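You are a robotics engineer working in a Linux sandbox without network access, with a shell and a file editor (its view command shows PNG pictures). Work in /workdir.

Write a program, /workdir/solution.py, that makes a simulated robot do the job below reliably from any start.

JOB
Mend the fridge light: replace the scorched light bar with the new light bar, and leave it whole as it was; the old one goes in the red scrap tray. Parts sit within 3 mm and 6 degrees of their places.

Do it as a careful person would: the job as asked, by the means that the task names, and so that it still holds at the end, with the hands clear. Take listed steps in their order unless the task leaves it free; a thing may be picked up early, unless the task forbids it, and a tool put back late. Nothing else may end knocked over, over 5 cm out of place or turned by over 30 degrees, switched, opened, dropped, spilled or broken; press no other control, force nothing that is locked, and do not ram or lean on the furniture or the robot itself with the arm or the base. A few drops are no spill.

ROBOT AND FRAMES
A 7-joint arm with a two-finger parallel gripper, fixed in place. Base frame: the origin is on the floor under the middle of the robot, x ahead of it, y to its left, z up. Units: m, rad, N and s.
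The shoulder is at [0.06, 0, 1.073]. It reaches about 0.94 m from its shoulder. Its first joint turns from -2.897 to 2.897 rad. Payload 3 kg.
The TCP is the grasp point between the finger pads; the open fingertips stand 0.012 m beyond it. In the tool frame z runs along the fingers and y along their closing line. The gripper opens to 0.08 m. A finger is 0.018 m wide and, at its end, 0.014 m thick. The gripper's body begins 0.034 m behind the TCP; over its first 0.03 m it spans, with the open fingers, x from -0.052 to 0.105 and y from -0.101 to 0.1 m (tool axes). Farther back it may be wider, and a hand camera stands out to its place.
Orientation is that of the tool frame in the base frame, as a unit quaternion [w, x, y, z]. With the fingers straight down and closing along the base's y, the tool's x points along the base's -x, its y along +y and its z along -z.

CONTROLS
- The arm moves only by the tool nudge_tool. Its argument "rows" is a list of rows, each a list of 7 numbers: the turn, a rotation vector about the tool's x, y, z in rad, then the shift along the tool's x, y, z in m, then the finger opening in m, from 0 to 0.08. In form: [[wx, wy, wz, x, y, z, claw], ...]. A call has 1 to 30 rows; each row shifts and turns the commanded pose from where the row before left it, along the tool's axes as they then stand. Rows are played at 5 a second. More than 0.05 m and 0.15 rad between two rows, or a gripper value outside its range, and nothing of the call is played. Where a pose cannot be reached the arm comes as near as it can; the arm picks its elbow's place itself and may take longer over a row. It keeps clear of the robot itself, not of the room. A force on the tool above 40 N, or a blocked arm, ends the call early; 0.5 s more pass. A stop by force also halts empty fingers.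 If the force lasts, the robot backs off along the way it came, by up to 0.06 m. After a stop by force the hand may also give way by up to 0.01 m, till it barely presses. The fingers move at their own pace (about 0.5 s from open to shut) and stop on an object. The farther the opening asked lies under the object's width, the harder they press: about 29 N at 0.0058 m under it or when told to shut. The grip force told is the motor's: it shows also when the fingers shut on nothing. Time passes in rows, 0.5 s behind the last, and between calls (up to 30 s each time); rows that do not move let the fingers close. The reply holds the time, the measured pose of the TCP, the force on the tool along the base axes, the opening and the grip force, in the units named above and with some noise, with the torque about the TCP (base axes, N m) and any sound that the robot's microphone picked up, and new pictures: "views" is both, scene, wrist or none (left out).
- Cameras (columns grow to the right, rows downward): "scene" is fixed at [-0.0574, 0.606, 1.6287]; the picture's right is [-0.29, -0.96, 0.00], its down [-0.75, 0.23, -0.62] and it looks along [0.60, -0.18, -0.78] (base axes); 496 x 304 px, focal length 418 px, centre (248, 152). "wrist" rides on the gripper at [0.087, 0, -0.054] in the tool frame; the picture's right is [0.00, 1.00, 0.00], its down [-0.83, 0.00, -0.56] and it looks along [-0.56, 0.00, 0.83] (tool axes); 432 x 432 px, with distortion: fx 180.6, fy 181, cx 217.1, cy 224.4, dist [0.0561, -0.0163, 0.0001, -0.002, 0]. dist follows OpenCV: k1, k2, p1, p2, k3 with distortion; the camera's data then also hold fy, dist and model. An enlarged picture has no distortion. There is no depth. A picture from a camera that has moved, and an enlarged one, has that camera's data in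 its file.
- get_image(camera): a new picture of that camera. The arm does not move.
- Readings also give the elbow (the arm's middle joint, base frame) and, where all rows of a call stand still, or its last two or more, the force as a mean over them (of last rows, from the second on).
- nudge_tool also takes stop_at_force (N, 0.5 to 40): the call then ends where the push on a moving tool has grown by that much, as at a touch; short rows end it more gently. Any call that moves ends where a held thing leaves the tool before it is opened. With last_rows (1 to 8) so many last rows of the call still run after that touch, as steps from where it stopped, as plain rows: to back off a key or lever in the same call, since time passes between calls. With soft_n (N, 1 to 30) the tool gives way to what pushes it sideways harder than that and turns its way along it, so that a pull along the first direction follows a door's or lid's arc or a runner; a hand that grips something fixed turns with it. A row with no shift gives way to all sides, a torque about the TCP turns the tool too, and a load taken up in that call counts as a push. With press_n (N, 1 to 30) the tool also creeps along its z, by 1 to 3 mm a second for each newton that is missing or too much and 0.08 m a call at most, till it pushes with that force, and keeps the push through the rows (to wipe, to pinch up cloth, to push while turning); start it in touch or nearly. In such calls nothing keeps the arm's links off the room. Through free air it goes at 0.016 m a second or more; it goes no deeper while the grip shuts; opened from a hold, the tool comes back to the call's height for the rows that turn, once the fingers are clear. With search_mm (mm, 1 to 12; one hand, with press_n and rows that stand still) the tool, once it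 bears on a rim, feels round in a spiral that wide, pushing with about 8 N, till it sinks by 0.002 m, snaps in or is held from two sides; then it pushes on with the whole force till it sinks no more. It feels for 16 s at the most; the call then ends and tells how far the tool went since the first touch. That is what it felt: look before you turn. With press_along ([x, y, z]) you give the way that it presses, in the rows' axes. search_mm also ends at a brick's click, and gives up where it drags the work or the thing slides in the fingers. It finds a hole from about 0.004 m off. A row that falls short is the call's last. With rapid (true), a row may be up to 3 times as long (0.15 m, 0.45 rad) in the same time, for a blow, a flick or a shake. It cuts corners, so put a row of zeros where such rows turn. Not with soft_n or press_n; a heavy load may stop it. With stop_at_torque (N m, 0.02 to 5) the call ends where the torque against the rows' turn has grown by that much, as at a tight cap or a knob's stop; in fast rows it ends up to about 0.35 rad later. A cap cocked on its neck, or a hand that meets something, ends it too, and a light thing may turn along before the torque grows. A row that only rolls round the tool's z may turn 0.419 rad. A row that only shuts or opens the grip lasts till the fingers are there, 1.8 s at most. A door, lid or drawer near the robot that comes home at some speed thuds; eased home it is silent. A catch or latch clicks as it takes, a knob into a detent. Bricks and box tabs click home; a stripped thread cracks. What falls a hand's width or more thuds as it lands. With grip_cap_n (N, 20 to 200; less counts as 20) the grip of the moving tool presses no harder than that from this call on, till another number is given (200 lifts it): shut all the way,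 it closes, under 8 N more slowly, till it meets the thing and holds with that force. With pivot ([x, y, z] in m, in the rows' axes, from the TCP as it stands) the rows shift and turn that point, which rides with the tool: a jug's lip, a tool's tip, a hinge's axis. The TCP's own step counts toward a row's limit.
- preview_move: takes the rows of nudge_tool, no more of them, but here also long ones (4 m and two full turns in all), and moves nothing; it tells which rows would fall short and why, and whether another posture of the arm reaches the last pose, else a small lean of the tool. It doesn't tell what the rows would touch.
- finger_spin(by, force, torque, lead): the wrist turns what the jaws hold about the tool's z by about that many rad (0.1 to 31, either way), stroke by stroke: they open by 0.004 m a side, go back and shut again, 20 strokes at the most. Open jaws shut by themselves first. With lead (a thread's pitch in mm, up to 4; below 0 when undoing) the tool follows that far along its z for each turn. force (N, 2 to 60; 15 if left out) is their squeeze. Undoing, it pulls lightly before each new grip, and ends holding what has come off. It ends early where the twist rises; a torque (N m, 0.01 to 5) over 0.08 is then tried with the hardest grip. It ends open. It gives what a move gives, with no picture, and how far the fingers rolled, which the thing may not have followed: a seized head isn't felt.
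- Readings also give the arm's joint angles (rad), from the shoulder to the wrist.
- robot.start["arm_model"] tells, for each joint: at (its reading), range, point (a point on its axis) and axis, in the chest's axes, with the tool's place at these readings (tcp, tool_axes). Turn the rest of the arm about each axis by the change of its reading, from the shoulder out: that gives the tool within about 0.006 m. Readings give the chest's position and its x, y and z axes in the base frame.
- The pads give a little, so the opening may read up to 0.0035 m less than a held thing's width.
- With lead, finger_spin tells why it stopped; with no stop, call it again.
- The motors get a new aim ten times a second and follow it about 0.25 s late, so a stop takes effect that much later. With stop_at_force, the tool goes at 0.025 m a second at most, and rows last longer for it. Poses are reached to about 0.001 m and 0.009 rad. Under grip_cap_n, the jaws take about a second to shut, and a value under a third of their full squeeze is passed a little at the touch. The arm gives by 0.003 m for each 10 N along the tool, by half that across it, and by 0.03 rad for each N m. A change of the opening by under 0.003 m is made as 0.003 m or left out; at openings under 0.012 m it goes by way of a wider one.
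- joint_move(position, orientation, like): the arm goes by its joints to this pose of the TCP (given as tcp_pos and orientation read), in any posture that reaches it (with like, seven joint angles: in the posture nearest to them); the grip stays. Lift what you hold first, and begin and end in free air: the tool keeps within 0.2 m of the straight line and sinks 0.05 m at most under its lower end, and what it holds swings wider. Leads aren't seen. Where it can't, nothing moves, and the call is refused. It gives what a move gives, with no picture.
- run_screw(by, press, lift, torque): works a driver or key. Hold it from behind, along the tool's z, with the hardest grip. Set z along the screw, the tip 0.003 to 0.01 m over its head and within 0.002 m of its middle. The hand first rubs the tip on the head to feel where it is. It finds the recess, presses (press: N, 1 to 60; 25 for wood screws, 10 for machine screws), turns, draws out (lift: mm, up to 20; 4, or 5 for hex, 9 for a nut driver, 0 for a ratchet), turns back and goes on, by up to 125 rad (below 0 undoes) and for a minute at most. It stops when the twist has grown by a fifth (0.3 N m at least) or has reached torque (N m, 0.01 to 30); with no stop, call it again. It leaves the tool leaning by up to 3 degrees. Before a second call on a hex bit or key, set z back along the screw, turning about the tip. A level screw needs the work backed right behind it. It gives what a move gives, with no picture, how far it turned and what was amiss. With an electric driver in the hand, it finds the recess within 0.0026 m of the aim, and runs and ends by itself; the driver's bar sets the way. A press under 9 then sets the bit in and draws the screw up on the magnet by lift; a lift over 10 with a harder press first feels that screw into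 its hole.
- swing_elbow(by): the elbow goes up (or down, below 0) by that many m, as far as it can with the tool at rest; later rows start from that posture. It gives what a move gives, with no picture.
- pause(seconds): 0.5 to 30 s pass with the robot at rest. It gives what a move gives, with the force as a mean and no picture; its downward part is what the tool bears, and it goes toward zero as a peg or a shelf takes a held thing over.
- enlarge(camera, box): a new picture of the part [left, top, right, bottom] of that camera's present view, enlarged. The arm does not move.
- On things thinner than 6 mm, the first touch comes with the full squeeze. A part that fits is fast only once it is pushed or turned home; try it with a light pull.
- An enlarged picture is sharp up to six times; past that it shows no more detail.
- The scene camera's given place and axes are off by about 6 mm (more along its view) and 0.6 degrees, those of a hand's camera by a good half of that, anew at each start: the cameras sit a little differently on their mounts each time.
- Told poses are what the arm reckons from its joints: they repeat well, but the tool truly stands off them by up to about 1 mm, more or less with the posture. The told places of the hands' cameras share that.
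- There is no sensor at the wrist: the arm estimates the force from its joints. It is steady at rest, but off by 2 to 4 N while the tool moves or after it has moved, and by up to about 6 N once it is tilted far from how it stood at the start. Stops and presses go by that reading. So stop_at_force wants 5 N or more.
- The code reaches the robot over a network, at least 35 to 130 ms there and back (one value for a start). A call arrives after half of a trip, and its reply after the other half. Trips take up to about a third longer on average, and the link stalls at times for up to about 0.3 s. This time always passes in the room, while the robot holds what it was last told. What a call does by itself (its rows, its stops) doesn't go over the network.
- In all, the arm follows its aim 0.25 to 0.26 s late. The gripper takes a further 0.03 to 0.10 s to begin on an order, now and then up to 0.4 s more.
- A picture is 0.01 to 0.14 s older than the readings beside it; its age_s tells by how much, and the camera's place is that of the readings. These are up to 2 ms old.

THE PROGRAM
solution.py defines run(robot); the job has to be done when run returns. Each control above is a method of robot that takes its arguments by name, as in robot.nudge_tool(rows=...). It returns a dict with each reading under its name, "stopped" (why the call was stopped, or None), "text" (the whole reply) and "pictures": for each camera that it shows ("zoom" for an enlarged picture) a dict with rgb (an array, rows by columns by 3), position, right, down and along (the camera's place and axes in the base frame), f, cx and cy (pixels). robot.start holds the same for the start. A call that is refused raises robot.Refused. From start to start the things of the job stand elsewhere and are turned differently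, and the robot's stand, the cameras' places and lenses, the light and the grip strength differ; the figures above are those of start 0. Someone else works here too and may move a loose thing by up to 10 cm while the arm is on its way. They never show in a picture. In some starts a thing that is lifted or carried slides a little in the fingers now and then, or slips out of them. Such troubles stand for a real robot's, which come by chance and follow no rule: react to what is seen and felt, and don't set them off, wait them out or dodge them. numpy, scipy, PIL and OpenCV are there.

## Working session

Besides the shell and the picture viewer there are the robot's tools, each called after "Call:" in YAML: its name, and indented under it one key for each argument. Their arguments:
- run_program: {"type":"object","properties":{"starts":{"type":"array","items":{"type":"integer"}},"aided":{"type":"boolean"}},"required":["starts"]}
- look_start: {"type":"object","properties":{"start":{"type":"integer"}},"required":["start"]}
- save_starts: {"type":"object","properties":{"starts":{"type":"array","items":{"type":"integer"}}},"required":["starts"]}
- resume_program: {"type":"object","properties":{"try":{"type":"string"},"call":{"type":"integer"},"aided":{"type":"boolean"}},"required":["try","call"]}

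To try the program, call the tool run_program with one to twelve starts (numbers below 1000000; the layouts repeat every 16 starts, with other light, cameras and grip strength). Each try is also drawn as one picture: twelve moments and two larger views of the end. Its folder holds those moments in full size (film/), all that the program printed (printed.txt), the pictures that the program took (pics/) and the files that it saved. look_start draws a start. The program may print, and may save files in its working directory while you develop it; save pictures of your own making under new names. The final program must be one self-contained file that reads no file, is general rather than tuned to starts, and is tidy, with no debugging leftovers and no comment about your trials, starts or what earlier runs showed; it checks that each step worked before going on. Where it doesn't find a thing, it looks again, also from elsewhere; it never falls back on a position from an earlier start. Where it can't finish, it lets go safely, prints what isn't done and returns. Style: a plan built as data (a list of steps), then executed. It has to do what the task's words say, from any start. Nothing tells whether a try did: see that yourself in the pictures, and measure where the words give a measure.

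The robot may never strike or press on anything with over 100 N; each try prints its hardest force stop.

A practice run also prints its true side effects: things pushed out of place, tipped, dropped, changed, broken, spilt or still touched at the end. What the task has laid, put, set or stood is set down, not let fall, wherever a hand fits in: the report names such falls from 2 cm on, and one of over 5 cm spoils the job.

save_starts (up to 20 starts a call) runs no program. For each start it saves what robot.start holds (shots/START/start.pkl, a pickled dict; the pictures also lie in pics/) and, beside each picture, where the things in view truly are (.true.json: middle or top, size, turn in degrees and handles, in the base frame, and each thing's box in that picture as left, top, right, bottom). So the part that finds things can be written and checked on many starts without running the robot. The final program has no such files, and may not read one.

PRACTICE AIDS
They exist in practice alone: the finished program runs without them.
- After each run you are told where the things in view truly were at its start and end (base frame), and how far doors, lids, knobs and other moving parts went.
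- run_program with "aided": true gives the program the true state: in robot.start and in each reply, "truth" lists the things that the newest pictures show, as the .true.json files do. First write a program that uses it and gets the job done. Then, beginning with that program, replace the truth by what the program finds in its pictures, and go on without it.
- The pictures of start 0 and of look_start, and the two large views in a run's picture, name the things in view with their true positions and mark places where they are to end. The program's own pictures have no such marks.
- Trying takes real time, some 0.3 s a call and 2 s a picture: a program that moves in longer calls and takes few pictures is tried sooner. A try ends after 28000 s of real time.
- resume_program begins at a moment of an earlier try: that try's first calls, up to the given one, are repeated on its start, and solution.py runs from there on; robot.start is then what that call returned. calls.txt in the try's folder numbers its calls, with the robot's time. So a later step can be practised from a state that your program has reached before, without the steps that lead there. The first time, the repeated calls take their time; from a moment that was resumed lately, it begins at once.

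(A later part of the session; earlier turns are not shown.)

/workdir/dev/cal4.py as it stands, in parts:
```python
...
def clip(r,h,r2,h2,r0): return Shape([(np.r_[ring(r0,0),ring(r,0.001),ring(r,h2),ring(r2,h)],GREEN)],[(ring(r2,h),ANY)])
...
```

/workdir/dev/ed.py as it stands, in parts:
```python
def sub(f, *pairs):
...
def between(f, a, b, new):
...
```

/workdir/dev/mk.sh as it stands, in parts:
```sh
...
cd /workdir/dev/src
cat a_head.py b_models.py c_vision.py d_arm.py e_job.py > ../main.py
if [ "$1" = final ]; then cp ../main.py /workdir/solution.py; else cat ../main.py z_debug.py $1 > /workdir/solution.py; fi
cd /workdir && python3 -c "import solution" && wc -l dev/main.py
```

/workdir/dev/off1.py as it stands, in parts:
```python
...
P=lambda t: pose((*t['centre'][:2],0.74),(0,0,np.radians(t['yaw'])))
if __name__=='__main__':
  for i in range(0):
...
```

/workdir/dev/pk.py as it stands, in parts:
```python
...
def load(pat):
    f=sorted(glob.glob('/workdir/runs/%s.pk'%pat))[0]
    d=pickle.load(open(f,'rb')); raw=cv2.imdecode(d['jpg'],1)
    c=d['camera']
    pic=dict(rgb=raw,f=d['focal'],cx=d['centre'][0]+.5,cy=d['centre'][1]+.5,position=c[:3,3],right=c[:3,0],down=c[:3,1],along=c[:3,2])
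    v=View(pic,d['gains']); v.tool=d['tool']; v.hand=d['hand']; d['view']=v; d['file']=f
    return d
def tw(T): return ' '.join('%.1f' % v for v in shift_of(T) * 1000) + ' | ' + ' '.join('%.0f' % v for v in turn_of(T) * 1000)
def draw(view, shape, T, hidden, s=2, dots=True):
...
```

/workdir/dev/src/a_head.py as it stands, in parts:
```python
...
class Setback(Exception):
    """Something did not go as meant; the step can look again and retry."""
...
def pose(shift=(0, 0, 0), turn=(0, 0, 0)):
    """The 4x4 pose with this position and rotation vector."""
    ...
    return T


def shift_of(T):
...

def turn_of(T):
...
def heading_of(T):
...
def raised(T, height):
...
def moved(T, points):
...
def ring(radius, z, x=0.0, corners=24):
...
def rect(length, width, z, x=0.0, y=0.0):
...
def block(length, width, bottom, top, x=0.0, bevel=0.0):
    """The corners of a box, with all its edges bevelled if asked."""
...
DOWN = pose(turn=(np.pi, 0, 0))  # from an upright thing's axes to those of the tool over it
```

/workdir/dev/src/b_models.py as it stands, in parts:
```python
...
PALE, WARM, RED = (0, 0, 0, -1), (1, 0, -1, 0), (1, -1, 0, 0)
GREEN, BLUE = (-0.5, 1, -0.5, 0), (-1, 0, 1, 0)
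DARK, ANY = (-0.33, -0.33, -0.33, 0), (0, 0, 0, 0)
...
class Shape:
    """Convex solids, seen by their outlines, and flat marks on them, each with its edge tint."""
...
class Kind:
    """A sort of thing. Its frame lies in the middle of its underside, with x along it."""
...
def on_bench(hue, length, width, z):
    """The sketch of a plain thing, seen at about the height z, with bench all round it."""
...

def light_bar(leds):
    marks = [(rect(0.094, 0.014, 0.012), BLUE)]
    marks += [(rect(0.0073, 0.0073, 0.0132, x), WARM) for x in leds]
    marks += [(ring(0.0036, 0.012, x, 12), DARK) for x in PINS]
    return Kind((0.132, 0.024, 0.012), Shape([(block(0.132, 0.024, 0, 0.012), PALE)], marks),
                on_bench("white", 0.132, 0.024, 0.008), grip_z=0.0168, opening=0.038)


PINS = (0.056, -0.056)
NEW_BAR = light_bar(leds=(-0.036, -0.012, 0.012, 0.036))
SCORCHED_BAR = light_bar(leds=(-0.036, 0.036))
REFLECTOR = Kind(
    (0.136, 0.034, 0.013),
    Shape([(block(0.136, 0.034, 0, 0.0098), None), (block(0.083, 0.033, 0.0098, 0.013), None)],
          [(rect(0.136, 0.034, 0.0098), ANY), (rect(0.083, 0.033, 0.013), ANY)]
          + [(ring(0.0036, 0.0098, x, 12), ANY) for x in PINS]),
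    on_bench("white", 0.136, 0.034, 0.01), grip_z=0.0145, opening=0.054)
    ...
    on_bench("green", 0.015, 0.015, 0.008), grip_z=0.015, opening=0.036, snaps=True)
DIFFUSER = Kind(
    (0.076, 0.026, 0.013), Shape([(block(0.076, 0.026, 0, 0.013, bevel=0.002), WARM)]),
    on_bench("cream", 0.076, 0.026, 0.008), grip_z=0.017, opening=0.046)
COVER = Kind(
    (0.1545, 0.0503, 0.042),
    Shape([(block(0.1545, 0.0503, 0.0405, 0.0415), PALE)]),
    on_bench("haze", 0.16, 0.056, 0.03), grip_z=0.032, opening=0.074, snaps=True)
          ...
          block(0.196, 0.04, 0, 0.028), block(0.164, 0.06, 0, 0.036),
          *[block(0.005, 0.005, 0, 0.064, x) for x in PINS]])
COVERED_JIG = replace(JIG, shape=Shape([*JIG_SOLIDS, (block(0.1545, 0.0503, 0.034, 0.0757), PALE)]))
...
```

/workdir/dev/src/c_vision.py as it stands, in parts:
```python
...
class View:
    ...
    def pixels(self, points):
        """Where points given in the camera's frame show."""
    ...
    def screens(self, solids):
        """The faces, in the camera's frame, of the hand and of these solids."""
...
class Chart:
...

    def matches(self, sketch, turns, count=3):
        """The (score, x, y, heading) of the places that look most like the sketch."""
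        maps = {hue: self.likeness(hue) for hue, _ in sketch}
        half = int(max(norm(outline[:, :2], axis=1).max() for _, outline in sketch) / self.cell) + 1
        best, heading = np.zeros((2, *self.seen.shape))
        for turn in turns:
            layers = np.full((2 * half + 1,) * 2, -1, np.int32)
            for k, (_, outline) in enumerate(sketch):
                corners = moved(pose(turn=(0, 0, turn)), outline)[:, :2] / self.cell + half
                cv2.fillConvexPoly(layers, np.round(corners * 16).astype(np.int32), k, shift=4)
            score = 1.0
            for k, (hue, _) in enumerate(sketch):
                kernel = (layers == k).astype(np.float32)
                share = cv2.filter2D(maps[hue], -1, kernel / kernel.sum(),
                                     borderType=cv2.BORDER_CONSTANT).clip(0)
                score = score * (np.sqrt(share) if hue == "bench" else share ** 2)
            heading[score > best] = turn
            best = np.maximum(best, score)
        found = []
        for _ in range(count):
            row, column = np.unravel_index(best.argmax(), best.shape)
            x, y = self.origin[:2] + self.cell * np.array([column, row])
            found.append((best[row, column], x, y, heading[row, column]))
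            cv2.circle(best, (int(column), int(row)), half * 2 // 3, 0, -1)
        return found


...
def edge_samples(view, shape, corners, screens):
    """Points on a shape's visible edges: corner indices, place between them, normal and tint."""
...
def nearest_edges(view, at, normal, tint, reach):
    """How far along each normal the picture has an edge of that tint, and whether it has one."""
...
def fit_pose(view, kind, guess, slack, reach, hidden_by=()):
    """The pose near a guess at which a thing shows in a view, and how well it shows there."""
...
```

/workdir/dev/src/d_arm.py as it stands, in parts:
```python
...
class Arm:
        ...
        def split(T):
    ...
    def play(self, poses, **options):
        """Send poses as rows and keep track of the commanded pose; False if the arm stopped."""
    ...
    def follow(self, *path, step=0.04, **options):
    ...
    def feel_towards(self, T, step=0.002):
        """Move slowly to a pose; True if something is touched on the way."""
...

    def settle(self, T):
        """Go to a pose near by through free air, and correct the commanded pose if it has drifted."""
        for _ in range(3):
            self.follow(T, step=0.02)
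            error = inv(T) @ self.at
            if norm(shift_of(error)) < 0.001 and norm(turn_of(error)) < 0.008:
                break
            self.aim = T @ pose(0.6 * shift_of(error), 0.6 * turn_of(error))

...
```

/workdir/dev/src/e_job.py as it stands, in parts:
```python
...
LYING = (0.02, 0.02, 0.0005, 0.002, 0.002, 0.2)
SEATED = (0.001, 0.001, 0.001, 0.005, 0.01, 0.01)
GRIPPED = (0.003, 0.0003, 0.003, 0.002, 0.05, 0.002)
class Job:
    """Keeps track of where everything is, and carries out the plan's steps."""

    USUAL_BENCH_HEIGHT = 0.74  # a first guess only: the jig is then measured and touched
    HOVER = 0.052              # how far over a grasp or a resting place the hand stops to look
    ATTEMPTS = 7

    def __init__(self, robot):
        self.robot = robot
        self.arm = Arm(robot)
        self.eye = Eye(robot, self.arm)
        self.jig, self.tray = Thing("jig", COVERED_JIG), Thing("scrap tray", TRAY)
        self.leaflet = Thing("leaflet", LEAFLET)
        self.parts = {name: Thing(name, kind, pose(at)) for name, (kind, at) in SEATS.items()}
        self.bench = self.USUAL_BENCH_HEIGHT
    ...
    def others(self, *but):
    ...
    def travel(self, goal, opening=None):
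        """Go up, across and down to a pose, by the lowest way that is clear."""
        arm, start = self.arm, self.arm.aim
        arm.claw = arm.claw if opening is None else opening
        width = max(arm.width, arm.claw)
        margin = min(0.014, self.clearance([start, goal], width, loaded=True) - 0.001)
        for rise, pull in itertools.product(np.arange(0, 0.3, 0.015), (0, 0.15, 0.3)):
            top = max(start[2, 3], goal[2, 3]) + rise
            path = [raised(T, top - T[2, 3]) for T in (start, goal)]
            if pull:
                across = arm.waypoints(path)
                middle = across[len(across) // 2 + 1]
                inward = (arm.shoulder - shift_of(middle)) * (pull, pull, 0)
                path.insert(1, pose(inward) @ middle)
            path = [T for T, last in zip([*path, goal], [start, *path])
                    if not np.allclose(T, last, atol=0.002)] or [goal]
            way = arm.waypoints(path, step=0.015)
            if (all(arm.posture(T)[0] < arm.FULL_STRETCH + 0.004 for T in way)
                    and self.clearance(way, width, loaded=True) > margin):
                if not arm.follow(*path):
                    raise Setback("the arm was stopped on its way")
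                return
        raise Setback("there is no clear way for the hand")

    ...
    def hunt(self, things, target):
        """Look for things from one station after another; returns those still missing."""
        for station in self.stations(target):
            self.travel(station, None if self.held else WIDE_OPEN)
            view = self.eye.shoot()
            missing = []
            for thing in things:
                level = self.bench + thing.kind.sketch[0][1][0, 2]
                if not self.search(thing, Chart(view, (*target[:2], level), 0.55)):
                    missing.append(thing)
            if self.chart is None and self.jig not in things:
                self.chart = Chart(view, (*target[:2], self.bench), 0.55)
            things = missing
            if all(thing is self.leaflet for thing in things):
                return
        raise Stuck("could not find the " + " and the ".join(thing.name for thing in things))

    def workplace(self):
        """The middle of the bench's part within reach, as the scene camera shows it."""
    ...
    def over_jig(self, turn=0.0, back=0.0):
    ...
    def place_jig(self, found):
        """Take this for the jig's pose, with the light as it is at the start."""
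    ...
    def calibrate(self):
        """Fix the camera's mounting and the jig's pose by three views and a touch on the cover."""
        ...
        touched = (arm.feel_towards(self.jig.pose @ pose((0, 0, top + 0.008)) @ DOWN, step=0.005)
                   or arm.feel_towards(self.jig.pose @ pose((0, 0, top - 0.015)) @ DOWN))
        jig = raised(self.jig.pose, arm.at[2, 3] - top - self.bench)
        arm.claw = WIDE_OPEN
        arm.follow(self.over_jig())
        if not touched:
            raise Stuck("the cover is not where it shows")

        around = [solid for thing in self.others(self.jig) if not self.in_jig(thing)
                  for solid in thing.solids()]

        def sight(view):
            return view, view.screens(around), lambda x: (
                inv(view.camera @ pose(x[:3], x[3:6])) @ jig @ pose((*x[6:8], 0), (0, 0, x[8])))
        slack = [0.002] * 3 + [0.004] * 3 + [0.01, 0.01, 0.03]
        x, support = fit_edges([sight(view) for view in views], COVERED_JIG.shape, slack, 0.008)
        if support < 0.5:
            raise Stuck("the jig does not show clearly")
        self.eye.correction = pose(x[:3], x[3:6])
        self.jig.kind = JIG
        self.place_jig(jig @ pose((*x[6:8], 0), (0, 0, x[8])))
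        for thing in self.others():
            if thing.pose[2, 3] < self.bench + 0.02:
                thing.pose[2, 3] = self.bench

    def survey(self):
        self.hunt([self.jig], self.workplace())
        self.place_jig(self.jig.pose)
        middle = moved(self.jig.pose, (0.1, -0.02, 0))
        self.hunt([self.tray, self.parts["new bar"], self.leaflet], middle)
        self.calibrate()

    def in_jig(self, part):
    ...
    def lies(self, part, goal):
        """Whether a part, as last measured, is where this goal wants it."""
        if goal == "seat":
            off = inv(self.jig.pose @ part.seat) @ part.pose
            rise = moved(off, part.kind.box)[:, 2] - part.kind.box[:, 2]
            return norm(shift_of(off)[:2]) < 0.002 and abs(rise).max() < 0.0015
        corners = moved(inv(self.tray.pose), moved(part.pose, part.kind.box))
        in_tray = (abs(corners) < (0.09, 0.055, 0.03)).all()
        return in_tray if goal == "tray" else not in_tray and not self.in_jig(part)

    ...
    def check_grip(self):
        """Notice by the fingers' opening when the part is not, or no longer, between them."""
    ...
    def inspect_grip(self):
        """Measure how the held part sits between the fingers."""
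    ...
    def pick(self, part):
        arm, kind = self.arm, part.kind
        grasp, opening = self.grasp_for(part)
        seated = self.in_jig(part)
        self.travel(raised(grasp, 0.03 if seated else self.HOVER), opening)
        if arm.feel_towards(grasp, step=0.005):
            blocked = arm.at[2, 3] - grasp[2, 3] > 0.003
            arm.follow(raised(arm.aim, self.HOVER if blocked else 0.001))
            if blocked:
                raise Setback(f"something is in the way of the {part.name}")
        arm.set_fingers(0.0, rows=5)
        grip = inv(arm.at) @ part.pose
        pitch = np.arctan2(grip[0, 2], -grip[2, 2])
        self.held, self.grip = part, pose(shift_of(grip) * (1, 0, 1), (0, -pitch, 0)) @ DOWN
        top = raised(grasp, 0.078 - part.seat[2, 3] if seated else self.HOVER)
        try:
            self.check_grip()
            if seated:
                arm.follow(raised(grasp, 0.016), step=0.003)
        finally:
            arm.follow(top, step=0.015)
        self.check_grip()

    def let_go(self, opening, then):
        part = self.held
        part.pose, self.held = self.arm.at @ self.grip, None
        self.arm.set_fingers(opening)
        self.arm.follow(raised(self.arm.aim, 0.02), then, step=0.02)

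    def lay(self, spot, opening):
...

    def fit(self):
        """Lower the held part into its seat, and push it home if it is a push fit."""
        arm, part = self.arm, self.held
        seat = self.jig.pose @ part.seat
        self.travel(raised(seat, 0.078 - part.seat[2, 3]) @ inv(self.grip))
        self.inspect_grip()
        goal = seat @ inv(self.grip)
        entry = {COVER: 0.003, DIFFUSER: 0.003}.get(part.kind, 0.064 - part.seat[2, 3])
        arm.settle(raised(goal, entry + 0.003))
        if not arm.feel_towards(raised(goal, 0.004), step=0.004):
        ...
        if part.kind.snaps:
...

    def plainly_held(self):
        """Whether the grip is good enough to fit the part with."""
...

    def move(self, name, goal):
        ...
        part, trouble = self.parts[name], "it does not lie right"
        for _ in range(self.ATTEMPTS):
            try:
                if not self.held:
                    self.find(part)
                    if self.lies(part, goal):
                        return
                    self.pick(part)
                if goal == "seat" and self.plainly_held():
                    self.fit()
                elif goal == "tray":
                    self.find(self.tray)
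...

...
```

View /workdir/pics/m1.png

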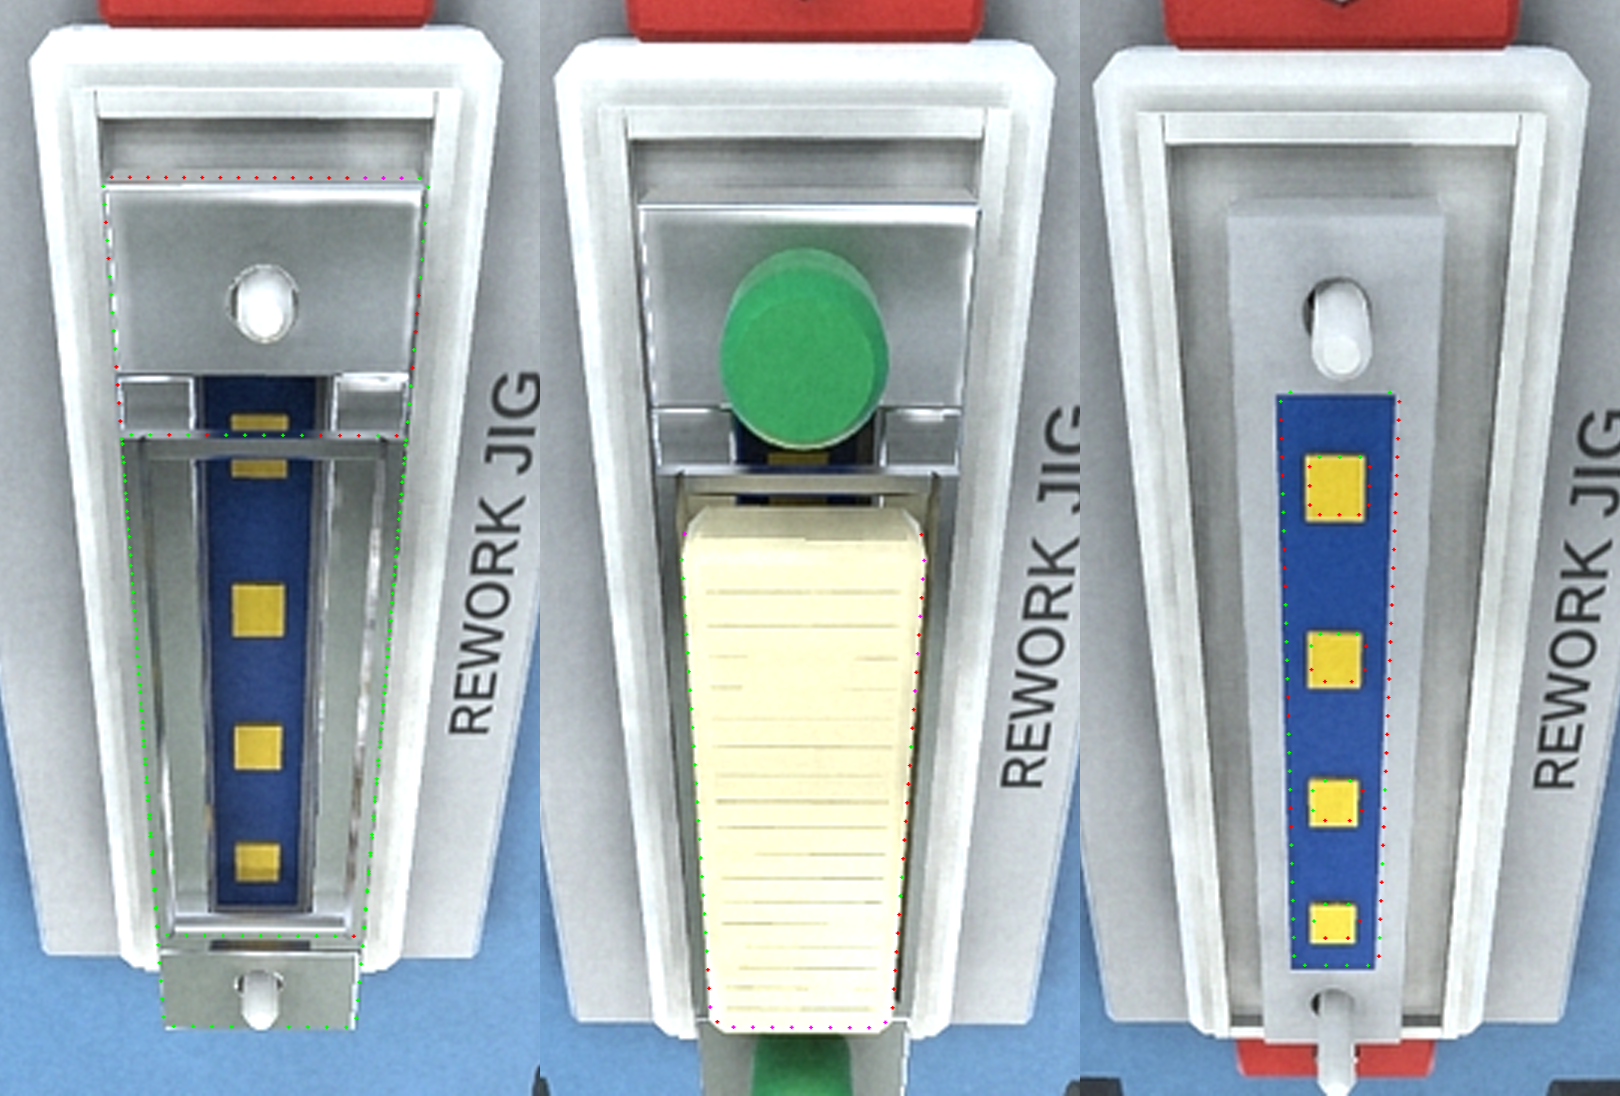

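```bash
cd /workdir && cat > dev/dims.py <<'E'
import sys; sys.path.insert(0,'dev')
from pk import *
def refit(files, make, p0, names):
    ds=[load(f[len('/workdir/runs/'):-3]) for f in files]
    p=np.array(p0,float); N=len(ds)
    Ts=[]; sl=[]
    for d in ds:
        T=d['T'].copy(); held=abs(d['slack'][4]-.05)<1e-9; loc=inv(d['jig'])@T
        if not held:
            z=min([0,.004,.034,.046,.056],key=lambda z:abs(z-loc[2,3]))
            T=pose((*T[:2,3],d['jig'][2,3]+z),(0,0,heading_of(T)))
        Ts.append(T); sl.append([.003,.003,.003,.002,.02,.02] if held else [.003,.003,.0001,.0005,.0005,.03])
    for it in range(8):
        A=[];b=[]; sup=[]
        for k,d in enumerate(ds):
            v=d['view']; sh=make(p); Tc=inv(v.camera)@Ts[k]
            i,j,t,n,tint=edge_samples(v,sh,moved(Tc,sh.corners),v.screens(d['hidden']))
            def at(sh,T): return v.pixels(moved(T,sh.corners[i]+t*(sh.corners[j]-sh.corners[i])))
            a0=at(sh,Tc); J=np.zeros((len(i),len(p)+6*N))
            for q in range(len(p)): J[:,q]=((at(make(p+1e-6*np.eye(len(p))[q]),Tc)-a0)*n).sum(1)/1e-6
            for q in range(6):
                e=1e-6*np.eye(6)[q]; J[:,len(p)+6*k+q]=((at(sh,Tc@pose(e[:3],e[3:]))-a0)*n).sum(1)/1e-6
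            off,found=nearest_edges(v,a0,n,tint,4 if it<4 else 2.5)
            w=np.sqrt(found/(1+(off/(2.5 if it<4 else 1))**2)**2); A.append(J*w[:,None]); b.append(off*w); sup.append(np.mean(found&(abs(off)<1.3)))
        A=np.vstack(A); b=np.concatenate(b); pr=np.r_[[.001]*len(p),np.concatenate(sl)]
        H=A.T@A+np.diag(pr**-2); x=np.linalg.solve(H,A.T@b); p=p+x[:len(p)]
        for k in range(N): e=x[len(p)+6*k:][:6]; Ts[k]=Ts[k]@pose(e[:3],e[3:])
    print(dict(zip(names,(p*1000).round(2).tolist())),'\n sd',(np.sqrt(np.diag(inv(H))[:len(p)])*1000).round(2),'\n sup',np.round(sup,2))
    return p,Ts,ds
if __name__=='__main__':
    g=lambda n: sorted(glob.glob('/workdir/runs/010_start5/fit/*%s.pk'%n))
    refit(g('DIFFUSER'),lambda p:Shape([(block(p[0],p[1],0,p[2],bevel=p[3]),WARM)]),[.076,.026,.0135,.002],'l w h bev'.split())
    def bar(p):
        marks=[(rect(p[0],p[1],p[2]),BLUE)]+[(rect(p[3],p[4],p[5],x*p[6]),WARM) for x in (-1.5,-.5,.5,1.5)]+[(ring(p[7],p[10],x,12),DARK) for x in PINS]
        return Shape([(block(p[8],p[9],0,p[10]),PALE)],marks)
    refit([f for f in g('NEW_BAR') if '/007' not in f and '/106' not in f],bar,[.094,.014,.012,.008,.0075,.0135,.024,.0036,.132,.024,.012],'sl sw sz ll lw lz pitch hole l w h'.split())
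    def refl(p):
        return Shape([(block(p[0],p[1],0,p[2]),None),(block(p[3],p[4],p[2],p[5]),None)],[(rect(p[0],p[1],p[2]),ANY),(rect(p[3],p[4],p[5]),ANY)]+[(ring(p[6],p[2],x,12),ANY) for x in PINS])
    refit(g('REFLECTOR'),refl,[.135,.034,.0098,.083,.033,.013,.0036],'l w h pl pw ph hole'.split())
E
python3 dev/dims.py; python3 - <<'E'
import json,glob
t=json.load(open(glob.glob('/workdir/shots/5/pics/*scene.true.json')[0]))
for x in (t if isinstance(t,list) else t['things']): print(x['name'],x.get('size'))
E
```

```text
{'l': 76.46, 'w': 26.25, 'h': 13.34, 'bev': 2.06} 
 sd [0.15 0.03 0.11 0.05] 
 sup [0.61 1.   0.97 0.97 1.   0.97 0.97 0.86 0.71 0.77 0.89 0.69]
{'sl': 94.03, 'sw': 13.89, 'sz': 12.34, 'll': 8.72, 'lw': 7.19, 'lz': 13.12, 'pitch': 24.01, 'hole': 3.76, 'l': 132.03, 'w': 24.1, 'h': 11.68} 
 sd [0.12 0.04 0.15 0.09 0.06 0.15 0.04 0.04 0.21 0.06 0.17] 
 sup [0.99 0.96 0.95 1.  ]
{'l': 136.02, 'w': 34.54, 'h': 9.79, 'pl': 82.66, 'pw': 34.13, 'ph': 12.18, 'hole': 3.77} 
 sd [0.1  0.04 0.11 0.08 0.04 0.11 0.03] 
 sup [0.93 0.72 0.91 0.92 0.7  0.95 0.98 0.81 0.96 0.96 0.82 0.94 0.97 0.6
 0.99]
new light bar [0.132, 0.024, 0.012]
reflector [0.136, 0.034, 0.013]
diffuser [0.076, 0.026, 0.013]
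push clip [0.016, 0.016, 0.015]
push clip [0.016, 0.016, 0.015]
light cover [0.154, 0.05, 0.042]
scorched light bar [0.132, 0.024, 0.012]
red scrap tray [0.168, 0.098]
scrap tray [0.18, 0.11, 0.024]
```

```bash
cd /workdir && PYTHONPATH=dev python3 - <<'E'
from ed import *
between('b_models.py','def light_bar(leds):','PINS = ','''def light_bar(leds):
    solids = [(block(0.132, 0.024, 0, 0.012), PALE),
              *[(block(0.008, 0.007, 0.0123, 0.0137, x), WARM) for x in leds]]
    marks = [(rect(0.094, 0.014, 0.0124), BLUE),
             *[(ring(0.0037, 0.012, x, 12), DARK) for x in PINS]]
    return Kind((0.132, 0.024, 0.012), Shape(solids, marks),
                on_bench("white", 0.132, 0.024, 0.008), grip_z=0.0168, opening=0.038)


''')
sub('b_models.py','''(block(0.083, 0.033, 0.0098, 0.013), None)],
          [(rect(0.136, 0.034, 0.0098), ANY), (rect(0.083, 0.033, 0.013), ANY)]
          + [(ring(0.0036, 0.0098, x, 12), ANY) for x in PINS]),''','''(block(0.0827, 0.034, 0.0098, 0.0123), None)],
          [(rect(0.136, 0.0344, 0.0098), ANY), (rect(0.0827, 0.034, 0.0123), ANY)]
          + [(ring(0.0037, 0.0098, x, 12), ANY) for x in PINS]),''',
'Shape([(block(0.076, 0.026, 0, 0.013, bevel=0.002), WARM)])','Shape([(block(0.0764, 0.0262, 0, 0.0133, bevel=0.002), CREAM)])',
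'GREEN, BLUE = (-0.5, 1, -0.5, 0), (-1, 0, 1, 0)','GREEN, BLUE, CREAM = (-0.5, 1, -0.5, 0), (-1, 0, 1, 0), (1, 0, -0.6, 0)')
sub('c_vision.py','turns, count=3','turns, count=4')
sub('z_debug.py','turns, count=3','turns, count=4')
between('d_arm.py','    def settle(self, T):',None,'''    def glide(self, *path, step=0.04):
        """Follow a path through free air, and there learn how far the commanded pose has drifted."""
        if not self.follow(*path, step=step):
            raise Setback("the arm was stopped on its way")
        drift = inv(self.aim) @ self.at
        shift, turn = shift_of(drift), turn_of(drift)
        self.aim = self.aim @ pose(shift * (1 if norm(shift) > 0.0015 else 0.35),
                                   turn * (1 if norm(turn) > 0.012 else 0.2))

    def press(self, force):
        """Push along the fingers with this force; True if something is heard to snap."""
        self.play([self.aim] * 6, press_n=force)
        self.aim = raised(self.aim, self.at[2, 3] - self.aim[2, 3])
        return "snap" in self.reading["text"]
''')
sub('e_job.py','''                if not arm.follow(*path):
                    raise Setback("the arm was stopped on its way")
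                return
''','''                return arm.glide(*path)
''',
'SEATED = (0.001, 0.001, 0.001, 0.005, 0.01, 0.01)','SEATED = (0.002, 0.001, 0.00002, 0.0002, 0.0002, 0.01)',
'"""Look for things from one station after another; returns those still missing."""','"""Look for things from one station after another till they are found."""',
'''        self.hunt([self.jig], self.workplace())
        self.place_jig(self.jig.pose)
        middle = moved(self.jig.pose, (0.1, -0.02, 0))
        self.hunt([self.tray, self.parts["new bar"], self.leaflet], middle)
        self.calibrate()
''','''        self.hunt([self.jig, self.leaflet], self.workplace())
        self.place_jig(self.jig.pose)
        self.calibrate()
        middle = moved(self.jig.pose, (0.1, -0.02, 0))
        self.hunt([self.tray, self.parts["new bar"], self.leaflet], middle)
''',
'''        for thing in self.others():
            if thing.pose[2, 3] < self.bench + 0.02:
                thing.pose[2, 3] = self.bench
''','',
'''        around = [solid for thing in self.others(self.jig) if not self.in_jig(thing)
                  for solid in thing.solids()]

''','',
'view.screens(around)','view.screens([])',
'''            rise = moved(off, part.kind.box)[:, 2] - part.kind.box[:, 2]
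            return norm(shift_of(off)[:2]) < 0.002 and abs(rise).max() < 0.0015
''','''            return norm(shift_of(off)) < 0.0022 and norm(turn_of(off)) < 0.04
''',
'''        self.arm.follow(raised(self.arm.aim, 0.02), then, step=0.02)
''','''        self.arm.glide(raised(self.arm.aim, 0.04), step=0.02)
        self.arm.glide(then)
''',
'''            arm.follow(top, step=0.015)
''','''            arm.glide(top, step=0.015)
''',
'''                    if self.lies(part, goal):
                        return
                    self.pick(part)
                if goal == "seat" and self.plainly_held():
                    self.fit()
''','''                    if goal != "seat" and self.lies(part, goal):
                        return
                    self.pick(part)
                if goal == "seat" and self.plainly_held():
                    self.fit(next(nudges))
''',
'''        for _ in range(self.ATTEMPTS):
''','''        nudges = itertools.cycle(self.NUDGES)
        for _ in range(self.ATTEMPTS):
''',
'''    ATTEMPTS = 7
''','''    ATTEMPTS = 10
    NUDGES = [(0, 0), (0, 0), (0.001, 0), (-0.001, 0), (0, 0.001), (0, -0.001)]
''')
between('e_job.py','    def fit(self):','    def plainly_held','''    def fit(self, nudge):
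        """Lower the held part into its seat, push it home if it is a push fit, and let go."""
        arm, part = self.arm, self.held
        seat = self.jig.pose @ part.seat
        above = raised(seat, self.OVER_PINS - part.seat[2, 3])
        self.travel(above @ inv(self.grip))
        self.inspect_grip()
        goal = seat @ pose((*nudge, 0)) @ inv(self.grip)
        entry = 0.003 if part.kind in (COVER, DIFFUSER) else PIN_TOP - part.seat[2, 3]
        arm.glide(raised(goal, entry + 0.004), step=0.02)
        if not arm.feel_towards(raised(goal, 0.004), step=0.004):
            arm.feel_towards(raised(goal, -0.006))
        self.check_grip()
        snapped = part.kind.snaps and arm.at[2, 3] - goal[2, 3] < 0.0045 and arm.press(28)
        if not snapped and arm.at[2, 3] - goal[2, 3] > 0.0015:
            arm.glide(above @ inv(self.grip), step=0.01)
            raise Setback(f"the {part.name} does not go into its seat")
        self.let_go(part.kind.opening, self.over_jig())
        part.pose = seat

''')
sub('e_job.py','''    ATTEMPTS = 10
''','''    OVER_PINS = 0.078          # the height over the bench at which a part is clear of the jig
    ATTEMPTS = 10
''','top = raised(grasp, 0.078 - part.seat[2, 3]','top = raised(grasp, self.OVER_PINS - part.seat[2, 3]')
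sub('b_models.py','PINS = (0.056, -0.056)','PINS, PIN_TOP = (0.056, -0.056), 0.064','block(0.005, 0.005, 0, 0.064, x)','block(0.005, 0.005, 0, PIN_TOP, x)')
E
dev/mk.sh && python3 - <<'E'
import sys; sys.path.insert(0,'dev')
from pk import *
for f in sorted(glob.glob('runs/010_start5/fit/*.pk')):
    d=load(f[5:-3])
    if d['name'] in('DIFFUSER','REFLECTOR','NEW_BAR','SCORCHED_BAR','COVER','CLIP'):
        sl=SEATED if d['slack'][0]==0.001 else d['slack']
        if d['name'] in ('COVER','CLIP') and sl is not SEATED: continue
        g=d['guess'].copy()
        if sl is SEATED:
            loc=inv(d['jig'])@g; z=min([.034,.046,.056],key=lambda z:abs(z-loc[2,3])); g=d['jig']@pose((round(loc[0,3]/.056)*.056,0,z))
        T,s=fit_pose(d['view'],getattr(M,d['name']),g,sl,d['reach'],d['hidden'])
        print(f[20:-3],'S' if sl is SEATED else 'G' if sl==GRIPPED else 'L','%.2f %.2f'%(d['sup'],s),tw(inv(d['jig'])@T))
E
```

```text
1045 dev/main.py
007_3_NEW_BAR L 0.88 0.88 184.7 28.9 -0.5 | -0 0 2535
020_6_COVER S 1.00 1.00 -1.1 -0.0 34.0 | 0 0 1
034_10_DIFFUSER S 0.61 1.00 -0.2 -0.0 56.0 | -0 -0 0
041_11_DIFFUSER G 1.00 1.00 -0.2 -137.3 51.4 | 1 -1 -0
046_12_DIFFUSER L 0.98 1.00 -0.8 -137.1 -0.3 | -0 -1 -0
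048_14_CLIP S 1.00 1.00 55.8 -0.0 56.0 | -0 -0 0
062_18_CLIP S 1.00 1.00 -57.5 -0.1 56.0 | 0 -0 -0
076_22_REFLECTOR S 0.72 0.94 -0.2 0.2 46.0 | -0 0 5
083_23_REFLECTOR G 0.89 0.76 -226.1 -61.6 51.9 | 3 11 0
088_24_REFLECTOR L 0.91 0.92 -225.7 -61.0 -0.2 | 0 0 -1
090_26_SCORCHED_BAR S 0.75 0.83 -0.2 0.1 34.0 | -0 -0 -1
099_28_SCORCHED_BAR G 0.81 0.92 188.1 -154.0 56.3 | 0 -2 -48
104_29_SCORCHED_BAR L 0.88 0.92 188.9 -153.2 4.2 | -0 -1 -48
106_30_NEW_BAR L 0.14 0.12 178.4 23.1 0.2 | 0 0 2493
109_31_NEW_BAR L 0.95 0.99 184.2 30.6 -0.2 | -0 0 2531
111_32_NEW_BAR L 0.87 0.96 183.9 30.5 0.1 | -2 1 2531
117_33_NEW_BAR G 0.77 0.97 -0.4 2.7 78.7 | 3 1 1
124_35_NEW_BAR S 0.86 1.00 -0.4 0.6 34.0 | -0 0 -1
126_36_REFLECTOR L 0.89 0.91 -225.7 -60.9 -0.1 | 0 -1 -1
132_37_REFLECTOR G 0.74 0.74 -1.5 0.4 77.5 | -4 11 -1
139_39_REFLECTOR S 0.83 0.96 -0.6 -0.0 46.0 | 0 -0 -0
141_41_REFLECTOR S 0.86 0.97 -0.6 -0.0 46.0 | -0 -0 -1
148_42_REFLECTOR G 0.58 0.62 -0.9 -0.9 77.7 | -1 1 -6
154_44_REFLECTOR S 0.83 0.96 -0.1 -0.0 46.0 | -0 0 3
156_46_REFLECTOR S 0.85 0.98 -0.1 0.0 46.0 | -0 0 3
163_47_REFLECTOR G 0.60 0.62 -0.7 -1.0 77.3 | -0 1 -6
169_49_REFLECTOR S 0.87 0.95 0.0 0.2 46.0 | -0 -0 -2
171_51_REFLECTOR S 0.84 0.97 0.0 0.1 46.0 | -0 -0 -2
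178_52_REFLECTOR G 0.61 0.63 -0.5 -1.1 77.7 | -1 -1 -7
184_54_REFLECTOR S 0.68 0.97 0.1 -0.2 46.0 | -0 0 5
199_58_CLIP S 1.00 1.00 -57.3 -0.0 56.0 | 0 -0 0
215_62_CLIP S 0.94 1.00 55.9 0.0 56.0 | -0 -0 0
217_63_DIFFUSER L 0.97 1.00 -1.0 -137.4 -0.4 | -0 -1 0
224_64_DIFFUSER G 1.00 1.00 -0.5 -137.9 50.7 | -4 -1 -1
229_65_DIFFUSER L 0.97 1.00 -1.0 -137.9 -0.3 | -0 -0 -1
231_66_DIFFUSER L 0.97 1.00 -1.0 -137.8 -0.2 | -0 -1 -1
237_67_DIFFUSER G 0.86 0.84 1.0 -0.6 78.8 | -3 -29 -1
245_69_DIFFUSER S 0.70 1.00 -0.7 -0.0 56.0 | -0 -0 -2
247_71_DIFFUSER S 0.76 1.00 -0.7 -0.0 56.0 | -0 -0 -2
254_72_DIFFUSER G 0.92 0.85 0.8 -1.1 77.6 | -4 -26 -2
260_74_DIFFUSER S 0.56 1.00 -0.8 -0.2 56.0 | 0 -0 -2
275_78_COVER S 1.00 1.00 -1.1 -0.1 34.0 | -0 0 -1
```

```bash
cd /workdir && python3 - <<'E'
import sys; sys.path.insert(0,'dev')
from pk import *
ims=[]
for p in ['083_23*','132_37*','148_42*','237_67*','254_72*','117_33*']:
    d=load('010_start5/fit/'+p); k=getattr(M,d['name'])
    T,s=fit_pose(d['view'],k,d['guess'],d['slack'],d['reach'],d['hidden'])
    im=draw(d['view'],k.shape,T,d['hidden'],2); ims.append(im[:,130:734])
cv2.imwrite('pics/m1.png',np.vstack([np.hstack(ims[:3]),np.hstack(ims[3:])]))
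E
```

```text
(no output)
```

View /workdir/pics/m1.png

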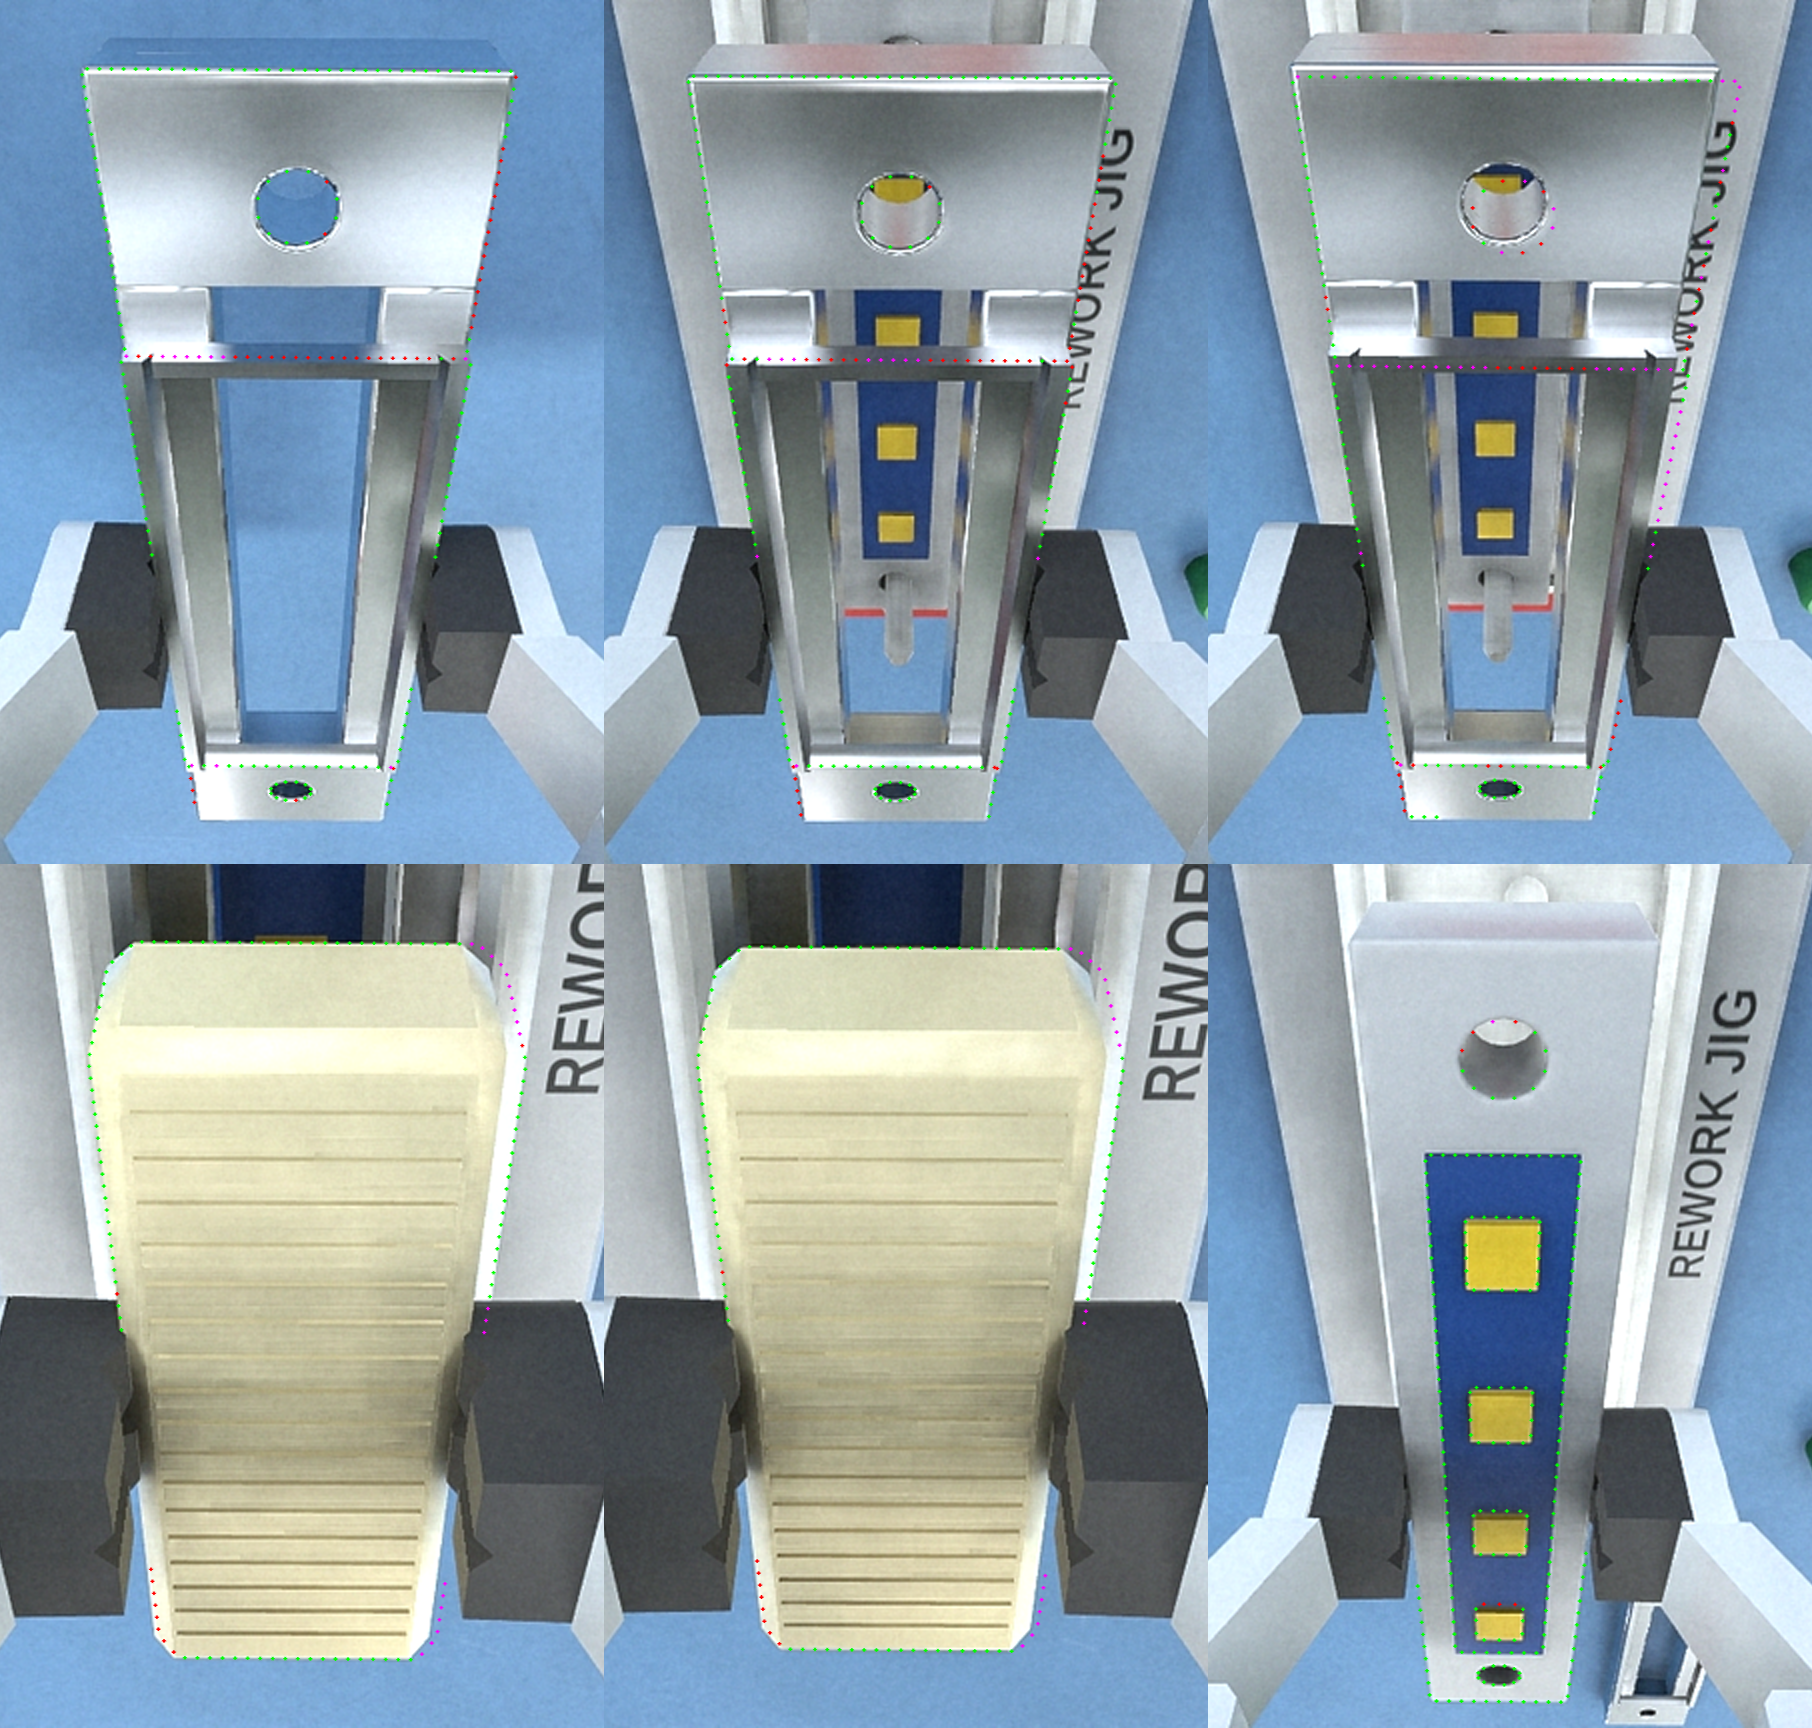

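```bash
cd /workdir && python3 - <<'E'
import sys; sys.path.insert(0,'dev')
from pk import *
G=(0.003,0.00002,0.003,0.0002,0.05,0.0002)
fs=[f for f in sorted(glob.glob('runs/010_start5/fit/*.pk'))]
for tint in [(1,0,-1,0),(1,0,-.85,0)]:
  M.DIFFUSER.shape=Shape([(block(0.0764, 0.0262, 0, 0.0133, bevel=0.002), tint)])
  for f in fs:
    d=load(f[5:-3])
    if d['name']=='DIFFUSER' and d['slack'][0]==0.001:
        T,s=fit_pose(d['view'],DIFFUSER,d['jig']@pose((0,0,.056)),SEATED,0.002,d['hidden']); print('   S %.2f'%s,tw(inv(d['jig'])@T))
    if d['slack']==GRIPPED and (d['name']=='DIFFUSER' or tint[2]==-1):
        g=inv(d['tool'])@d['guess']; g[1,3]=-0.00032
        out=[]
        for dx,dz,dp in [(0,0,0),(.002,0,0),(0,.002,0),(-.002,-.001,.03)]:
            T,s=fit_pose(d['view'],getattr(M,d['name']),d['tool']@g@pose((dx,0,dz),(0,dp,0)),G,0.002,d['hidden'])
            e=inv(inv(d['tool'])@T)@DOWN; out.append('%.2f %5.1f %5.1f %3.0f'%(s,e[0,3]*1e3,e[2,3]*1e3,turn_of(e)[1]*1e3))
        print(f[20:-3].ljust(20),' | '.join(out))
E
```

```text
027_7_COVER          0.99  -0.4  31.8   0 | 0.99  -0.4  31.8   0 | 0.99  -0.4  31.8  -0 | 0.99  -0.4  31.8  -0
   S 0.58 -0.8 0.5 56.0 | -0 -0 0
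041_11_DIFFUSER      1.00   0.4  17.6  -1 | 1.00   0.4  17.6  -1 | 1.00   0.4  17.6  -1 | 1.00   0.4  17.6  -1
083_23_REFLECTOR     0.78  -0.5  14.6  -8 | 0.66  -2.8  15.2  -3 | 0.78  -0.5  14.6  -8 | 0.78  -0.5  14.6  -8
099_28_SCORCHED_BAR  0.92  -0.3  16.3  -6 | 0.92  -0.3  16.3  -6 | 0.92  -0.3  16.3  -6 | 0.92  -0.3  16.3  -6
117_33_NEW_BAR       0.96  -2.4  16.8   0 | 0.96  -2.4  16.8   1 | 0.96  -2.4  16.8   1 | 0.96  -2.4  16.8   0
132_37_REFLECTOR     0.74   0.3  15.8  -5 | 0.68  -2.2  15.3 -19 | 0.76   1.4  16.2  -3 | 0.77   1.4  16.2  -4
148_42_REFLECTOR     0.79   1.2  16.4  -6 | 0.76   0.1  16.0  -7 | 0.45  -0.2  14.1  35 | 0.80   1.2  16.5  -7
163_47_REFLECTOR     0.81   2.0  17.3 -10 | 0.74   0.8  16.7  -9 | 0.48   0.6  14.5  27 | 0.80   2.1  17.4 -12
178_52_REFLECTOR     0.83   1.9  17.2 -10 | 0.74   0.7  16.6  -8 | 0.49   0.5  14.4  27 | 0.81   2.0  17.3 -11
224_64_DIFFUSER      1.00   0.8  13.9   3 | 1.00   0.8  13.9   4 | 1.00   0.8  13.9   4 | 1.00   0.8  13.9   3
237_67_DIFFUSER      0.87   0.9  18.4   1 | 0.87   0.9  18.4   1 | 0.87   0.9  18.4   1 | 0.87   0.9  18.4   1
   S 0.50 -1.5 0.0 56.0 | -0 0 3
   S 0.71 -1.5 -0.4 56.0 | 0 -0 13
254_72_DIFFUSER      0.93   1.1  18.9   0 | 0.93   1.1  18.9   0 | 0.93   1.1  18.9   0 | 0.93   1.1  18.9   0
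   S 0.55 -0.7 -0.1 56.0 | -0 0 0
268_76_COVER         0.99  -0.2  32.2  -0 | 0.99  -0.2  32.2   0 | 0.99  -0.2  32.2  -0 | 0.99  -0.2  32.2  -0
   S 1.00 -0.2 -0.0 56.0 | -0 -0 -0
041_11_DIFFUSER      1.00   0.4  17.6  -1 | 1.00   0.4  17.6  -1 | 1.00   0.4  17.6  -1 | 1.00   0.4  17.6  -1
224_64_DIFFUSER      1.00   0.8  13.9   3 | 1.00   0.8  13.9   3 | 1.00   0.8  13.9   3 | 1.00   0.8  13.9   3
237_67_DIFFUSER      0.89   1.0  18.5   1 | 0.89   1.0  18.5   1 | 0.89   1.0  18.5   1 | 0.89   1.0  18.5   1
   S 0.95 -0.9 -0.0 56.0 | -0 -0 -2
   S 0.98 -0.8 -0.0 56.0 | 0 -0 -2
254_72_DIFFUSER      0.93   1.2  18.9   0 | 0.93   1.2  18.9   0 | 0.93   1.2  18.9   0 | 0.93   1.2  18.9   0
   S 1.00 -0.8 -0.3 56.0 | -0 -0 -2
```

```bash
cd /workdir && python3 - <<'E'
import sys; sys.path.insert(0,'dev')
from pk import *
ims=[]
def rectify(v,T,z,s=11):
    x,y=np.meshgrid(np.arange(-72,72,1/s)/1e3,np.arange(-21,21,1/s)/1e3)
    at=v.pixels(moved(inv(v.camera)@T,np.dstack([x,y,0*x+z]))).astype(np.float32)
    im=cv2.remap(np.clip(v.rgb,0,255).astype(np.uint8)[:,:,::-1].copy(),at,None,cv2.INTER_CUBIC)
    for k in range(-70,71,2): cv2.line(im,((k+72)*s,0),((k+72)*s,14 if k%10==0 else 6),(0,0,255),1)
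    for k in range(-20,21,2): cv2.line(im,(0,(k+21)*s),(14 if k%10==0 else 6,(k+21)*s),(0,0,255),1)
    return im
d=load('010_start5/fit/083_23*'); T=d['tool']@pose((0,-0.00032,0))@inv(pose((-.0005,0,.0144),(0,-.002,0))@DOWN)
ims+=[rectify(d['view'],T,.01),rectify(d['view'],T,.013)]
d=load('010_start5/fit/088_24*'); T=d['T'].copy(); T[2,3]=d['jig'][2,3]
ims+=[rectify(d['view'],T,.01)]
cv2.imwrite('pics/m1.png',np.vstack(ims))
E
```

```text
(no output)
```

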